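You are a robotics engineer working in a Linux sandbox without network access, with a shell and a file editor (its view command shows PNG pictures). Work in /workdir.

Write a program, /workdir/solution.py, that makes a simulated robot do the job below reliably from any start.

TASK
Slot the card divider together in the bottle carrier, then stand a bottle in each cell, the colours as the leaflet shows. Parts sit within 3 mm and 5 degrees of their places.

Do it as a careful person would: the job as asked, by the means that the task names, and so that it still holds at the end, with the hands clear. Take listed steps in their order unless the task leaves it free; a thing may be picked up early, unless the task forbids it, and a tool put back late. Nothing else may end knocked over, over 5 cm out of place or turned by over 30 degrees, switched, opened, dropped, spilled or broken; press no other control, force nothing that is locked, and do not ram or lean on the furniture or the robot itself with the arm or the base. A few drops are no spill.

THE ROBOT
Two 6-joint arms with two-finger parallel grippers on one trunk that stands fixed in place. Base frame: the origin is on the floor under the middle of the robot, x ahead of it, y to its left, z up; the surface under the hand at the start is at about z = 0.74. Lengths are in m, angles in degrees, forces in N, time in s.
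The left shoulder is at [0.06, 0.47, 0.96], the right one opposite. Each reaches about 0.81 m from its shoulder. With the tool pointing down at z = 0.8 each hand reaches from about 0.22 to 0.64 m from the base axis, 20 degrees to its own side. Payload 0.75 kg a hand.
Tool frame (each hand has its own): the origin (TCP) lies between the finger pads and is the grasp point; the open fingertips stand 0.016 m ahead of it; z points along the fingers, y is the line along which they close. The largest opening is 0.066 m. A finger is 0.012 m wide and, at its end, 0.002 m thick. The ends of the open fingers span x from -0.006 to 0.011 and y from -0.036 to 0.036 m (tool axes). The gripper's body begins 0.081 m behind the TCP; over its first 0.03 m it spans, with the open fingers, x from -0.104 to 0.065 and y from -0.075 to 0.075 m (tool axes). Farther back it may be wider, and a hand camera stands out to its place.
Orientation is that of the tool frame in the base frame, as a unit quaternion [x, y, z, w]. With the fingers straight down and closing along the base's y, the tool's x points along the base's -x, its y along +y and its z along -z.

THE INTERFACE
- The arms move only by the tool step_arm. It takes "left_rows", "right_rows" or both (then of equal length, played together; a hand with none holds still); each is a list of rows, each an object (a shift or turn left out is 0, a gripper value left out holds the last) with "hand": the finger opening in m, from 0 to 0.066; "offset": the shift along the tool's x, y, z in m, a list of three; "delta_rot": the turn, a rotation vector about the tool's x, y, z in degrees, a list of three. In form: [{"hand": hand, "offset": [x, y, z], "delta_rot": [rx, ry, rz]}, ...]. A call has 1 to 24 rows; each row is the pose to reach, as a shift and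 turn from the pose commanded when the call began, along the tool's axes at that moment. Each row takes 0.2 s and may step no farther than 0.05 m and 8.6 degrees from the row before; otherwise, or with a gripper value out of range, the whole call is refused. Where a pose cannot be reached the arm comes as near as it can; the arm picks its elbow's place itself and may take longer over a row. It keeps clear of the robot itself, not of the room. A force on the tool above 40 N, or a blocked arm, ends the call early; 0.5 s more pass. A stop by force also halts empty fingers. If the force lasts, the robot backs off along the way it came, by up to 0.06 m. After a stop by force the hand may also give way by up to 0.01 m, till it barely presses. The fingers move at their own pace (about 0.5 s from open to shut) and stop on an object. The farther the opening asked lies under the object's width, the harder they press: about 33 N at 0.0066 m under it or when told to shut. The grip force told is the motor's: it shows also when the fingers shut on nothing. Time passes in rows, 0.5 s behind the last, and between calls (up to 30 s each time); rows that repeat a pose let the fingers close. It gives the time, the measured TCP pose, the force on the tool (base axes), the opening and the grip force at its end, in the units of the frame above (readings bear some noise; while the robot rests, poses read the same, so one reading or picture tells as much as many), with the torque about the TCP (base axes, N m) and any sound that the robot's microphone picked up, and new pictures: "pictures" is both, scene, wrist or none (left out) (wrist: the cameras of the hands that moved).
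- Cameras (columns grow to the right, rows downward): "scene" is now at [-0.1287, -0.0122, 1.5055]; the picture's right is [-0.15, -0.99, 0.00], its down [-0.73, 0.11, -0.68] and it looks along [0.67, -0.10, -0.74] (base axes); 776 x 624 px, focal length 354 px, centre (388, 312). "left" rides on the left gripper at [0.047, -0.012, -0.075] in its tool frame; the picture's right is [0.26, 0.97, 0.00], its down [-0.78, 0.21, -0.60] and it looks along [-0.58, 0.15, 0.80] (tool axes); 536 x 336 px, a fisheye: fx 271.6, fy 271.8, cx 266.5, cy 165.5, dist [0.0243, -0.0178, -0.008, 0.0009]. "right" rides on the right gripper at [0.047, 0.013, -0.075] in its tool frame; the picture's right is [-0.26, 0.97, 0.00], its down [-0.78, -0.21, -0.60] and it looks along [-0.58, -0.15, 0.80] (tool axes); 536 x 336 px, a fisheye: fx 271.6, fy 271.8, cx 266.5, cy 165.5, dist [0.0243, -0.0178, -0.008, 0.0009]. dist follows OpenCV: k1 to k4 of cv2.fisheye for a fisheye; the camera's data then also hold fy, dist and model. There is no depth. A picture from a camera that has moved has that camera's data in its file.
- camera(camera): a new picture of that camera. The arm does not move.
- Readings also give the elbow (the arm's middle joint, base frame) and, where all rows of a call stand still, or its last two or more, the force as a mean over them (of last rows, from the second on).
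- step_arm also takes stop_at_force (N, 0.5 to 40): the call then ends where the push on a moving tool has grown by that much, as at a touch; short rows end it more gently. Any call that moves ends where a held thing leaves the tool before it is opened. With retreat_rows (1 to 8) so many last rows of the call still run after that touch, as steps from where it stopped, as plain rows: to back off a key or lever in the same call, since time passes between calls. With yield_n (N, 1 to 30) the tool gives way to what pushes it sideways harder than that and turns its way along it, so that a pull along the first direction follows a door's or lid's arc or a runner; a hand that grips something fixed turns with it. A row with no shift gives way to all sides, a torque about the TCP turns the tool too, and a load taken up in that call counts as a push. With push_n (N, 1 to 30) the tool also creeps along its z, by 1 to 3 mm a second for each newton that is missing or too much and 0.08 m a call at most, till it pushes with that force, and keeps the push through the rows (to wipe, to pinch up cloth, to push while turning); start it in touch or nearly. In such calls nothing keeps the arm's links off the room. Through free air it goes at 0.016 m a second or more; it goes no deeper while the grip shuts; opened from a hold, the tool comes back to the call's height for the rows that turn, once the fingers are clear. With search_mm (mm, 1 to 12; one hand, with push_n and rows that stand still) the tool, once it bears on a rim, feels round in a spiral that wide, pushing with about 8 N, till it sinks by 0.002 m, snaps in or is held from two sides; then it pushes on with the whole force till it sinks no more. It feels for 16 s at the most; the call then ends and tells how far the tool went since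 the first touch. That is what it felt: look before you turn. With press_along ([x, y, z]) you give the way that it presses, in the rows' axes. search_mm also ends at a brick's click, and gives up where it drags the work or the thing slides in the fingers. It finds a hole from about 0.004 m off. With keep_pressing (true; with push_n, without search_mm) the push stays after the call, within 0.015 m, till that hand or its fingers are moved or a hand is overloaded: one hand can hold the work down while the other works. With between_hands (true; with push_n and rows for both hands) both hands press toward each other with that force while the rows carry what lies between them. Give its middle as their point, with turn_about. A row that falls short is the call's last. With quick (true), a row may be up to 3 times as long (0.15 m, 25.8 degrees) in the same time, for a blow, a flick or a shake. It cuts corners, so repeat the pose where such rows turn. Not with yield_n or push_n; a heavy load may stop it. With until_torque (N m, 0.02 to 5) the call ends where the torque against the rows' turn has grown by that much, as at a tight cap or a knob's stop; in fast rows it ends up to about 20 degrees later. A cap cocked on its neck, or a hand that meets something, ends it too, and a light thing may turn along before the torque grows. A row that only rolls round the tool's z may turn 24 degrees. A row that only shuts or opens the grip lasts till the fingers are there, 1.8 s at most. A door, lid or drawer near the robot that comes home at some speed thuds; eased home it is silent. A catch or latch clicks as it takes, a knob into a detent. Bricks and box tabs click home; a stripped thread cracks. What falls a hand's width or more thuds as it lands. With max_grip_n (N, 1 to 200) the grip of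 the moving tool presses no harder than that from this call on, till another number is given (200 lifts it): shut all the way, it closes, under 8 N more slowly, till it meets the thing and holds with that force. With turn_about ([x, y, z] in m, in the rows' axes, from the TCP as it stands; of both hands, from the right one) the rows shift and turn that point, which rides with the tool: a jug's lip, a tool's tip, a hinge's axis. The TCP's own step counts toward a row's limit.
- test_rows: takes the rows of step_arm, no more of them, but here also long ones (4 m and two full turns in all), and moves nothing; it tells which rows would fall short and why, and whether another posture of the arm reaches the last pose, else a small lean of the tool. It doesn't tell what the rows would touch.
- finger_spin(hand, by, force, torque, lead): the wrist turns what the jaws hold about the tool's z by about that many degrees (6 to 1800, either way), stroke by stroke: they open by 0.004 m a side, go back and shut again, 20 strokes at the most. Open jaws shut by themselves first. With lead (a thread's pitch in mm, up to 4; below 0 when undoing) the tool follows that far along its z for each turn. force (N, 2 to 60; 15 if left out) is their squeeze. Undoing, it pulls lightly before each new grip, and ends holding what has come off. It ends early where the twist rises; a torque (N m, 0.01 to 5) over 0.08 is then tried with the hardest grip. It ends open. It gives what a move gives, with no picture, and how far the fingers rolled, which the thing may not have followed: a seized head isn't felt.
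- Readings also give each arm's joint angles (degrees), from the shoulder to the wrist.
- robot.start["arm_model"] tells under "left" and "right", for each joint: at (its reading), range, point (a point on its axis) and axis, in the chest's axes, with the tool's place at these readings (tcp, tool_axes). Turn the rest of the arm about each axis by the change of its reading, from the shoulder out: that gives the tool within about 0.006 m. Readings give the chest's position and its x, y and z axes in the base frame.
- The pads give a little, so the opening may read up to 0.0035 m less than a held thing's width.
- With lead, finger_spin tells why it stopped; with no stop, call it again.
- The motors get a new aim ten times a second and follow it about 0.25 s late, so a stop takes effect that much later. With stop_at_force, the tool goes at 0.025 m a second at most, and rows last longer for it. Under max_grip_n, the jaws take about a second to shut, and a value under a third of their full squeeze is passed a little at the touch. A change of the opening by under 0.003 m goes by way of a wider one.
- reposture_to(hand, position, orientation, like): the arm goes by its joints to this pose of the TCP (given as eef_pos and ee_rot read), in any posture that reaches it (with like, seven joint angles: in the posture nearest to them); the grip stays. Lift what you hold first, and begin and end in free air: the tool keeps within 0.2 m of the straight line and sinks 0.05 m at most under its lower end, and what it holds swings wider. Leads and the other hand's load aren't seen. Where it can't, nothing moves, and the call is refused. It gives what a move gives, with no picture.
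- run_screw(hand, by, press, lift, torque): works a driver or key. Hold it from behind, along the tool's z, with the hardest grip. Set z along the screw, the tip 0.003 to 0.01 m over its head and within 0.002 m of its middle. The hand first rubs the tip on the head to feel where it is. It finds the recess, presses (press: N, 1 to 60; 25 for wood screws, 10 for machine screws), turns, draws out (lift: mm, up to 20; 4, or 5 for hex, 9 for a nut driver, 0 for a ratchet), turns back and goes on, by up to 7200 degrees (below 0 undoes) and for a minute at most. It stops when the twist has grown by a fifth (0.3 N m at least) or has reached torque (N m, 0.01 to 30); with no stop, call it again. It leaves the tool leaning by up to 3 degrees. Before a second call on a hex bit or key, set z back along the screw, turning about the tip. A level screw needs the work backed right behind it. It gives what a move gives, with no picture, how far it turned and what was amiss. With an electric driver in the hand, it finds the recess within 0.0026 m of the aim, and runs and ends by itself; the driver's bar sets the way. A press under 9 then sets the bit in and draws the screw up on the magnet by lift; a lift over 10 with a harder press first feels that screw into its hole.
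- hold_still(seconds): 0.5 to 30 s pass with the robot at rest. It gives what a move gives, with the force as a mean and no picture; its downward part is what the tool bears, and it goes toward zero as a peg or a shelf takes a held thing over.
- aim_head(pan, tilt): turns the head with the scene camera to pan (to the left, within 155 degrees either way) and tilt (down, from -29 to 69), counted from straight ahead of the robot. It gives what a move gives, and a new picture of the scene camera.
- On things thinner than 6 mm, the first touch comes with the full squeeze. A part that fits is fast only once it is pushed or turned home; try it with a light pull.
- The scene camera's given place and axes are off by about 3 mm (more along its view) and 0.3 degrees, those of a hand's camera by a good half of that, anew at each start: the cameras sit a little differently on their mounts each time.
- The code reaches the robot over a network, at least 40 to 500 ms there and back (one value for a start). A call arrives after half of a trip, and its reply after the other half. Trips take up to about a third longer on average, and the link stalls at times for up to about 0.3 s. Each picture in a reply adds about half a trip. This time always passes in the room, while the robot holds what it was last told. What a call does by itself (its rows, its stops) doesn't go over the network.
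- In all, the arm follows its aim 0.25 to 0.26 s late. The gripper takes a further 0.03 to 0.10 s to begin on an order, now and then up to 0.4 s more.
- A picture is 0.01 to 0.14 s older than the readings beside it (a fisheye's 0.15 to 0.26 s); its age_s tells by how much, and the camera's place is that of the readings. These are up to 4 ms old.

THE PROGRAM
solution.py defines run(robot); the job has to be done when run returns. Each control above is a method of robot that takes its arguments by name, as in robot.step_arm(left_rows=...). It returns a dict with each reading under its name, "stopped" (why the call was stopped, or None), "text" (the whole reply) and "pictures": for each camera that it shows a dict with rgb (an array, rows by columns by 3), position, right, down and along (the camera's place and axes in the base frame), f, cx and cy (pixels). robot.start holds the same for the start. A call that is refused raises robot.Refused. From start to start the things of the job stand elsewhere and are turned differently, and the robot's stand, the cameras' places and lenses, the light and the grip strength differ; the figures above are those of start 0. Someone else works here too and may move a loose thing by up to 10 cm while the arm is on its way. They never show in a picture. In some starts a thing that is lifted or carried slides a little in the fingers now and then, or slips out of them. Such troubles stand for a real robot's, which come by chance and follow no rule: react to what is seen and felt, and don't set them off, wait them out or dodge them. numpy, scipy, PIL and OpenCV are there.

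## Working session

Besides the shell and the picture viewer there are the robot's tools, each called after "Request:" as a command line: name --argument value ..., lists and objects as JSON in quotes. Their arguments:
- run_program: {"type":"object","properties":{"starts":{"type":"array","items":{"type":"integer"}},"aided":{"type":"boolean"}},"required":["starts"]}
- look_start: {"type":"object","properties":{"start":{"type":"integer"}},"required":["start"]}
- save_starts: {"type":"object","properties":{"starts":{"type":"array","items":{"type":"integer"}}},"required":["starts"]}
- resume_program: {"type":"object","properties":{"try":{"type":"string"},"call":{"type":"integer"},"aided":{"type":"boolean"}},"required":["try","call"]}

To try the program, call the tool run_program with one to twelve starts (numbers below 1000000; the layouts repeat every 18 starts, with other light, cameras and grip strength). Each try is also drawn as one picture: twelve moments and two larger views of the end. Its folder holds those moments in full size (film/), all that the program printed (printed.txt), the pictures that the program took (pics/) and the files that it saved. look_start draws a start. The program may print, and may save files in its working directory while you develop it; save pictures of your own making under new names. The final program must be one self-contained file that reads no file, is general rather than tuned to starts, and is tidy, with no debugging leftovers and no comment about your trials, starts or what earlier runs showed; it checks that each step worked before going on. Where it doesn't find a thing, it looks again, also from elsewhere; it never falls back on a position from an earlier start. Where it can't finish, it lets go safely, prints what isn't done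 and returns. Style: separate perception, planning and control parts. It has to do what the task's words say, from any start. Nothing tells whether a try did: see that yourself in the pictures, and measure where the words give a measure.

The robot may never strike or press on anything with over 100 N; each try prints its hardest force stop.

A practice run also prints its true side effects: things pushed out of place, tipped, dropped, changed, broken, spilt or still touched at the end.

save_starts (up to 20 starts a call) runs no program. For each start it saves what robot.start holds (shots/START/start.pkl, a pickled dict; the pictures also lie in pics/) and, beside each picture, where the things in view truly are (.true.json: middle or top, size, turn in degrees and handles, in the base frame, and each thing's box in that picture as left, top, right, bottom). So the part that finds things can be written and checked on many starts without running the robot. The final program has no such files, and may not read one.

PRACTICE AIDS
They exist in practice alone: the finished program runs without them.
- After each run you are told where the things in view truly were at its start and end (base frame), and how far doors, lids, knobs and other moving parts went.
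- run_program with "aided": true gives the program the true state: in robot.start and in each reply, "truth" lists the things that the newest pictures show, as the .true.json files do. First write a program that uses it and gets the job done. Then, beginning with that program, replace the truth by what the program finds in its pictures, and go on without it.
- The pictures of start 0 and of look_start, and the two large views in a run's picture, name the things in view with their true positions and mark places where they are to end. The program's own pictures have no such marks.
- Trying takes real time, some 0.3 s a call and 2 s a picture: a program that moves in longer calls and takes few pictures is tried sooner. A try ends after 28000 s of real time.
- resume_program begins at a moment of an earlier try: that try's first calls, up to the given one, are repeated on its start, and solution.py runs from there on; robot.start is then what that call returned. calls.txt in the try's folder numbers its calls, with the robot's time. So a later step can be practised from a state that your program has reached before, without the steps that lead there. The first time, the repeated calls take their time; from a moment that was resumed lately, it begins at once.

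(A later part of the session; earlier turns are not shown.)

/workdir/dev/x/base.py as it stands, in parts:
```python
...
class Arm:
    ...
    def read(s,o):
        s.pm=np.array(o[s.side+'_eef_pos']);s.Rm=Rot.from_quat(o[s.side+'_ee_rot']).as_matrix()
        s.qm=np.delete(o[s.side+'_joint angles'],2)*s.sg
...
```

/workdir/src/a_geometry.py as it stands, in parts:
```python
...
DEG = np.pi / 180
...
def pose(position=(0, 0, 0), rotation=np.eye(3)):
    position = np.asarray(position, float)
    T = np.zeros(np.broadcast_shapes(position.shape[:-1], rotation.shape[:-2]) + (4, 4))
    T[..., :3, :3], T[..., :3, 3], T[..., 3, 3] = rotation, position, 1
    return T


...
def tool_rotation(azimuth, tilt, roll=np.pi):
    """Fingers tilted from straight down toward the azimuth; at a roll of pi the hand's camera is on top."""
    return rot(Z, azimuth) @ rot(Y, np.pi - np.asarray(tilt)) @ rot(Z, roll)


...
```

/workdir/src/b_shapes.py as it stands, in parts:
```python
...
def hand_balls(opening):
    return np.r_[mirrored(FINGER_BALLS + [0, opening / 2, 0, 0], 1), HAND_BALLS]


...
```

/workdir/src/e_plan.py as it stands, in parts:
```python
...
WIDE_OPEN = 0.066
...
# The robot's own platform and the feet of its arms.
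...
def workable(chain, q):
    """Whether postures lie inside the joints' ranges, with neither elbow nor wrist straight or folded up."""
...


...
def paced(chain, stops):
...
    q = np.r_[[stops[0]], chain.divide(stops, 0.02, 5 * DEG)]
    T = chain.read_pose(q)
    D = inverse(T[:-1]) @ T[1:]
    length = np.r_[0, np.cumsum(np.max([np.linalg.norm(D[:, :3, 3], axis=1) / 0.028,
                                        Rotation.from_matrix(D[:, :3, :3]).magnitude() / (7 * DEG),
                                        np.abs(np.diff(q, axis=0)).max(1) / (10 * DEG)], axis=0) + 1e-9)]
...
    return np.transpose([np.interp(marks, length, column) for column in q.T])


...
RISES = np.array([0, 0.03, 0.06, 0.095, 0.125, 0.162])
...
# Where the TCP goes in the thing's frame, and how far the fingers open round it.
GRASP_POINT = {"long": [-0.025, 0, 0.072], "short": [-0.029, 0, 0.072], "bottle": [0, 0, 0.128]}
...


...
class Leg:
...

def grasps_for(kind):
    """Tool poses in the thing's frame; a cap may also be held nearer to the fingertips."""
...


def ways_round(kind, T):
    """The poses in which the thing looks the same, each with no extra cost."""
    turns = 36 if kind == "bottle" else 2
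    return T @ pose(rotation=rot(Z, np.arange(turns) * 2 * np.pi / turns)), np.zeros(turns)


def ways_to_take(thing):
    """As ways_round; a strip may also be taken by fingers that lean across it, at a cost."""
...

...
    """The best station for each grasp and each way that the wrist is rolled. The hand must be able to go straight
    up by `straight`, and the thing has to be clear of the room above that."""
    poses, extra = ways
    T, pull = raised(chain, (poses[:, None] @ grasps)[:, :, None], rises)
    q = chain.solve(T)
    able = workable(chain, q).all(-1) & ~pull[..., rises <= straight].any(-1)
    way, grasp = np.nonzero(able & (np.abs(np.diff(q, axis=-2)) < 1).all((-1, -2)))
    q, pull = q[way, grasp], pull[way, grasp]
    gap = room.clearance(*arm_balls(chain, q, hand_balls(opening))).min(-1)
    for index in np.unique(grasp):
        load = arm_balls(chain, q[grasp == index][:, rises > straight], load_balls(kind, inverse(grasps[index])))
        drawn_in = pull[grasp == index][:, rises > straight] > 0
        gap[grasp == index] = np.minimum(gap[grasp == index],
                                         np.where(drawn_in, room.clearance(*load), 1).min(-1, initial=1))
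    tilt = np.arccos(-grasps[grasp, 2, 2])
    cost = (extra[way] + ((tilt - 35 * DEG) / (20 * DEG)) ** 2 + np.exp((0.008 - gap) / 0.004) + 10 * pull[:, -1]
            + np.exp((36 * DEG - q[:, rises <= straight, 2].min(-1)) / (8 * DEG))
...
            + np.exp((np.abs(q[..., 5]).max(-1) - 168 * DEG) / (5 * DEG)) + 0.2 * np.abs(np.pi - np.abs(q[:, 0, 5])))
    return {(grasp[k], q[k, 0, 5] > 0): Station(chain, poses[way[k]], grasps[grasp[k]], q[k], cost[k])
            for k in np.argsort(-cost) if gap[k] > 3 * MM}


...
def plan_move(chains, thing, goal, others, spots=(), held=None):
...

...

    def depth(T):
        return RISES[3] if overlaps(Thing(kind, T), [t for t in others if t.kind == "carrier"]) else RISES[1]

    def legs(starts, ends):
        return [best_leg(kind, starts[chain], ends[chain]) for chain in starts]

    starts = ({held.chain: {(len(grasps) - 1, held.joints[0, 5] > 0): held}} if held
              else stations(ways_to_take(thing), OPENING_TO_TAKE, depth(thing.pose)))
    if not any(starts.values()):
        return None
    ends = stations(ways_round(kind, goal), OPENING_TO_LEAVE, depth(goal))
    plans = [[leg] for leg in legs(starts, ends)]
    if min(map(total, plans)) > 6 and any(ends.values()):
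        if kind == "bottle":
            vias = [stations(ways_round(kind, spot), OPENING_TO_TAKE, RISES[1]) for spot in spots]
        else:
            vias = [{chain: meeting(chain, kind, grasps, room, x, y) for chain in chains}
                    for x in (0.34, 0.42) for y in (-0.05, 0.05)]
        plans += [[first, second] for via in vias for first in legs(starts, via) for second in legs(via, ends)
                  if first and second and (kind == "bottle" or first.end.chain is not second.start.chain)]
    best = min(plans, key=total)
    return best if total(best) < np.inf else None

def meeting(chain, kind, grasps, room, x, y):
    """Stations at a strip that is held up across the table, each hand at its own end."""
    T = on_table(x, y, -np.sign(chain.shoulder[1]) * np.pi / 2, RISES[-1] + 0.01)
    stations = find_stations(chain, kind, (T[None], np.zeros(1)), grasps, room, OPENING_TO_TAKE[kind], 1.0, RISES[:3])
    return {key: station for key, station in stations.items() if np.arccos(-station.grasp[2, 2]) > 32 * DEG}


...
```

View /workdir/dev/a.png

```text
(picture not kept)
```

```bash
cd /workdir && python3 - <<'E'
import re
p='src/e_plan.py';s=open(p).read()
s=s.replace("LONGEST_SPAN = 0.596","LONGEST_SPAN = 0.599")
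s=s.replace("""    inside = ((q > chain.low + 4 * DEG) & (q < chain.high - 4 * DEG)).all(-1)
    return inside & (q[..., 2] > 24 * DEG) & (q[..., 2] < 155 * DEG) & (q[..., 4] > 14 * DEG) & (q[..., 4] < 116 * DEG)""",
"""    margin = np.array([4, 1, 4, 4, 8, 4]) * DEG
    inside = ((q > chain.low + margin) & (q < chain.high - margin)).all(-1)
    wrist_bend = q[..., 4] + min(chain.errors[4], 0)
    return inside & (q[..., 2] > 23 * DEG) & (q[..., 2] < 155 * DEG) & (wrist_bend > 9 * DEG)""")
s=s.replace('''"""The path through the stops in rows of even length."""''','''"""The path through the stops in rows of even length, shorter ones at both ends."""''')
s=s.replace("""    marks = np.linspace(0, length[-1], int(length[-1]) + 2)[1:]
""","""    marks = np.cumsum(np.r_[0.35, 0.7, np.ones(max(int(length[-1]) - 1, 0)), 0.7, 0.35])
    marks *= length[-1] / marks[-1]
""")
s=s.replace("""OPENING = {"long": 0.022, "short": 0.022, "bottle": 0.036}
THICKNESS = {"long": 0.003, "short": 0.003, "bottle": 0.02}
""","""OPENING_TO_TAKE = {"long": 0.022, "short": 0.022, "bottle": 0.036}
OPENING_TO_LEAVE = {"long": 0.016, "short": 0.016, "bottle": 0.029}
FINGERTIP_LEAD = 0.008
""")
s=s.replace("""def grasps_for(kind):
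    return pose(GRASP_POINT[kind], tool_rotation(0.0, TILTS))
""","""def grasps_for(kind):
    \"\"\"Tool poses in the thing's frame; a cap may also be held nearer to the fingertips.\"\"\"
    grasps = pose(GRASP_POINT[kind], tool_rotation(0.0, TILTS))
    return np.r_[grasps, grasps[TILTS > 30 * DEG] @ pose(-FINGERTIP_LEAD * Z)] if kind == "bottle" else grasps
""")
s=s.replace("TILTS = np.array([12, 20, 28, 35, 42, 49, 56, 63, 70, 76]) * DEG","TILTS = np.array([12, 20, 28, 35, 42, 48, 54, 59, 63, 67, 72]) * DEG")
s=s.replace("def find_stations(chain, kind, ways, grasps, room, straight, rises=RISES):","def find_stations(chain, kind, ways, grasps, room, opening, straight, rises=RISES):")
s=s.replace("hand_balls(OPENING[kind]))).min(-1)","hand_balls(opening))).min(-1)")
s=s.replace("""            + np.exp((20 * DEG - q[..., 4].min(-1)) / (8 * DEG))
""","""            + np.exp((20 * DEG - q[..., 4].min(-1)) / (8 * DEG)) + np.exp((q[:, 0, 1] - 66 * DEG) / (2 * DEG))
            + 1.5 * np.linalg.norm(grasps[grasp, :3, 3] - GRASP_POINT[kind], axis=-1) / FINGERTIP_LEAD
""")
s=s.replace("""    def stations(ways, straight):
        return {chain: find_stations(chain, kind, ways, grasps, room, straight) for chain in chains}
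""","""    def stations(ways, opening, straight):
        return {chain: find_stations(chain, kind, ways, grasps, room, opening[kind], straight) for chain in chains}
""")
s=s.replace("stations(ways_to_take(thing), depth","stations(ways_to_take(thing), OPENING_TO_TAKE, depth")
s=s.replace("stations(ways_round(kind, goal), depth","stations(ways_round(kind, goal), OPENING_TO_LEAVE, depth")
s=s.replace("stations(ways_round(kind, spot), RISES[1])","stations(ways_round(kind, spot), OPENING_TO_TAKE, RISES[1])")
s=s.replace("grasps, room, 1.0, RISES[:3])","grasps, room, OPENING_TO_TAKE[kind], 1.0, RISES[:3])")
s=s.replace("> 38 * DEG}","> 32 * DEG}")
open(p,'w').write(s)
E
(python3 dev/p1.py 0 1 2 3 4 5 6 7 8 & python3 dev/p1.py 9 10 11 12 13 14 15 16 17; wait) | sort -n
python3 - <<'E'
import json,glob
seen=set()
for i in range(18):
    for f in glob.glob(f'/workdir/shots/{i}/pics/*.true.json'):
        for t in json.load(open(f))['things']:
            if not any(k in t['name'] for k in('strip','bottle','leaflet')): seen.add((t['name'],*t['centre']))
print(sorted(seen))
E
head -c 1500 runs/008_start0/calls.txt; grep -n grip runs/008_start0/trace.txt | cut -c1-100 | head
```

```text
0 6s l35(1) l35(1) l42(2) l28(2) r48(3) r35(1) r35(1) r35(1) r35(1)>l35(1) r35(3) r35(2) r35(1)
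1 5s l35(1) l35(1) l35(3) l28(2) r42(1) r35(1) r35(1) r35(1) r35(1)>l28(1) r35(3) r35(2) r35(1)
2 6s l42(3) BLOCKl54(5) l35(2)>r35(3) BLOCKl42(2) l35(1) r35(1) r35(1) r35(1) l42(2) r35(3) r35(2) l54(8)>r35(1)
3 6s l35(1) l20(4) l42(2) l20(3) l35(1) r35(1) r35(1) r35(1) r35(1)>l28(1) r35(2) r35(1) r35(1)
4 7s l35(1) l12(6) BLOCKl42(2) l28(2) l35(1) r35(1) r35(1) r35(1) r35(1)>l28(1) r35(2) r35(1) r35(1)
5 13s l35(17) l35(2) l48(4) l20(3) l35(1) r63(13) r42(2) r35(1) r35(1)>l35(1) r35(1)>l35(3) r35(1)>l42(9) r59(7)
6 16s BLOCKl35(18)>r48(3) BLOCKl48(3) l35(2)>r35(2) l28(3) r54(4) r42(2) r35(1) r35(1) r35(1)>l48(3) r35(1)>l42(9) r42(8) l35(1)>r48(3)
7 5s l42(3) l35(2)>r35(2) BLOCKl35(2)>r35(2) l42(2) r35(1) r35(1) r35(1) r35(1) l42(2) r35(3) r35(2) r35(1)
8 6s l42(2) BLOCKl35(1)>r35(2) l35(2)>r35(2) BLOCKl42(2) l35(1) r35(1) r35(1) r35(1) r35(1) r35(1) r35(1) r35(1)
9 9s l35(1) BLOCKl28(2) l28(3) l28(2) l35(1) l35(1) r42(1) r35(1) r35(1)>l35(1) r35(1)>l28(1) l28(1) r42(2)
10 6s l42(3) l54(5) l35(2)>r35(2) l42(2) r35(1) r35(1) r35(1) r35(1) r48(3)>l42(2) r35(3) r35(2) r35(1)
11 5s l35(1) BLOCKl42(2) BLOCKl35(2)>r35(2) l20(4) r35(1) r35(1) r35(1) r35(1) r35(2) r35(2) r35(1) r35(1)
12 4s l42(2) BLOCKl35(1)>r35(2) BLOCKl35(2)>r35(2) l42(2) l35(1) r35(1) r35(1) r35(1) r35(2) r35(1) r35(1) r42(2)
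13 12s l35(1) l12(4) l20(4) l20(4) l35(1) r54(5) r48(2) r42(2) r35(1)>l28(1) r35(1)>l28(1) r35(1)>l35(1) r48(3)
14 9s l35(1) l12(5) l12(4) l28(2) l42(1) r48(3) l28(1) r35(1) l42(2) r35(1)>l28(1) r35(1)>l28(1) r42(2)
15 14s l35(18)>r48(3) l48(3) l35(2)>r35(2) l28(3) r54(4) r42(2) r35(1) r35(1) r63(8)>l48(3) r35(1)>l42(9) r42(8) l59(6)>r48(3)
16 7s l35(1) l35(1) l42(2) l28(2) l35(1) r35(1) r35(1) r35(1) r35(1)>l28(1) r35(3) r35(2) r42(2)
17 14s l35(2) BLOCKl35(2) BLOCKl54(5) l20(3) r54(4) r35(1) r35(1) r35(1) r35(1)>l35(1) r35(1)>l35(3) r35(3) l48(3)>r35(1)
[('buffer ring', 0.415, -1.046, 0.744), ('buffer ring', 0.465, -1.046, 0.744), ('gripper bell', 0.498, -1.132, 0.775), ('gripper bell', 0.498, -1.046, 0.775)]
1 0.8 s reposture_to
2 1.7 s reposture_to
3 4.1 s step_arm
4 4.3 s camera
5 8.0 s step_arm
6 10.4 s step_arm
7 10.6 s camera
8 12.1 s step_arm
9 12.9 s step_arm
10 13.8 s step_arm
11 13.9 s camera
12 15.1 s step_arm
13 15.2 s camera
14 17.9 s step_arm
15 18.0 s camera
16 21.2 s step_arm
17 22.8 s step_arm
18 23.7 s step_arm
19 23.8 s camera
20 24.0 s camera
21 24.2 s camera
22 25.3 s step_arm
23 25.5 s camera
24 26.5 s step_arm
25 27.5 s step_arm
26 29.2 s step_arm
27 30.9 s step_arm
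28 32.3 s step_arm
29 32.4 s camera
30 32.6 s camera
31 33.8 s step_arm
32 36.2 s step_arm
33 36.3 s camera
34 36.5 s camera
35 42.2 s step_arm
36 47.0 s step_arm
37 49.5 s step_arm
38 49.6 s camera
39 51.1 s step_arm
40 52.0 s step_arm
41 52.8 s step_arm
42 53.0 s camera
43 54.1 s step_arm
44 54.2 s camera
45 57.1 s step_arm
46 57.3 s camera
47 59.8 s step_arm
48 61.2 s step_arm
49 62.2 s step_arm
50 63.0 s step_arm
51 63.2 s camera
52 63.4 s camera
53 63.6 s camera
54 64.9 s step_arm
55 66.0 s step_arm
56 66.8 s step_arm
57 66.9 s camera
58 67.1 s camera
59 67.3 s camera
60 68.7 s step_arm
61 68.8 s camera
62 69.7 s step_arm
63 70.8 s step_arm
64 72.6 s step_arm
65 75.1 s step_arm
66 76.5 s step_arm
67 76.7 s camera
68 76.9 s camera
69 78.0 s step_arm
70 80.5 s step_arm
71 80.6 s camera
72 80.8 s camera
73 83.9 s step_arm
74 86.4 s step_arm
75 86.5 s camera
76 88.1 s step_arm
77 88.3 s camera
78 89.4 s step_arm
79 89.5 s camera
80 92.4 s step_arm
81 92.6 s camera
82 96.3 s step_arm
83 97.7 s st7:grip 0.0019 [ 0.34  0.18  1.3   0.31 -0.27  0.17]
8:grippedlong t None [('bottl', [0.465, 0.0, 0.769], -90.0, 0)]
28:grip 0.0017 [ 0.48 -2.21 -0.08 -0.42 -0.06 -0.25]
29:grippedshort t None [('long ', [0.465, 0.0, 0.787], -90.0, 0), ('bottl', [0.465, -0.001, 0.769], 
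52:grip 0.0019 [-1.57 -3.67  0.06  0.04 -0.11 -0.89]
53:grippedshort t None [('long ', [0.466, 0.0, 0.787], -90.0, 0), ('short', [0.466, 0.0, 0.787], 0.0
76:grip 0.002 [-0.21 -1.72 -0.01  0.21  0.01 -0.43]
77:grippedshort t None [('long ', [0.469, -0.005, 0.787], -88.0, 0), ('short', [0.469, -0.005, 0.787
102:grip 0.0172
103:grippedb t None [('long ', [0.469, -0.002, 0.787], -89.0, 0), ('short', [0.469, -0.002, 0.787], 
```

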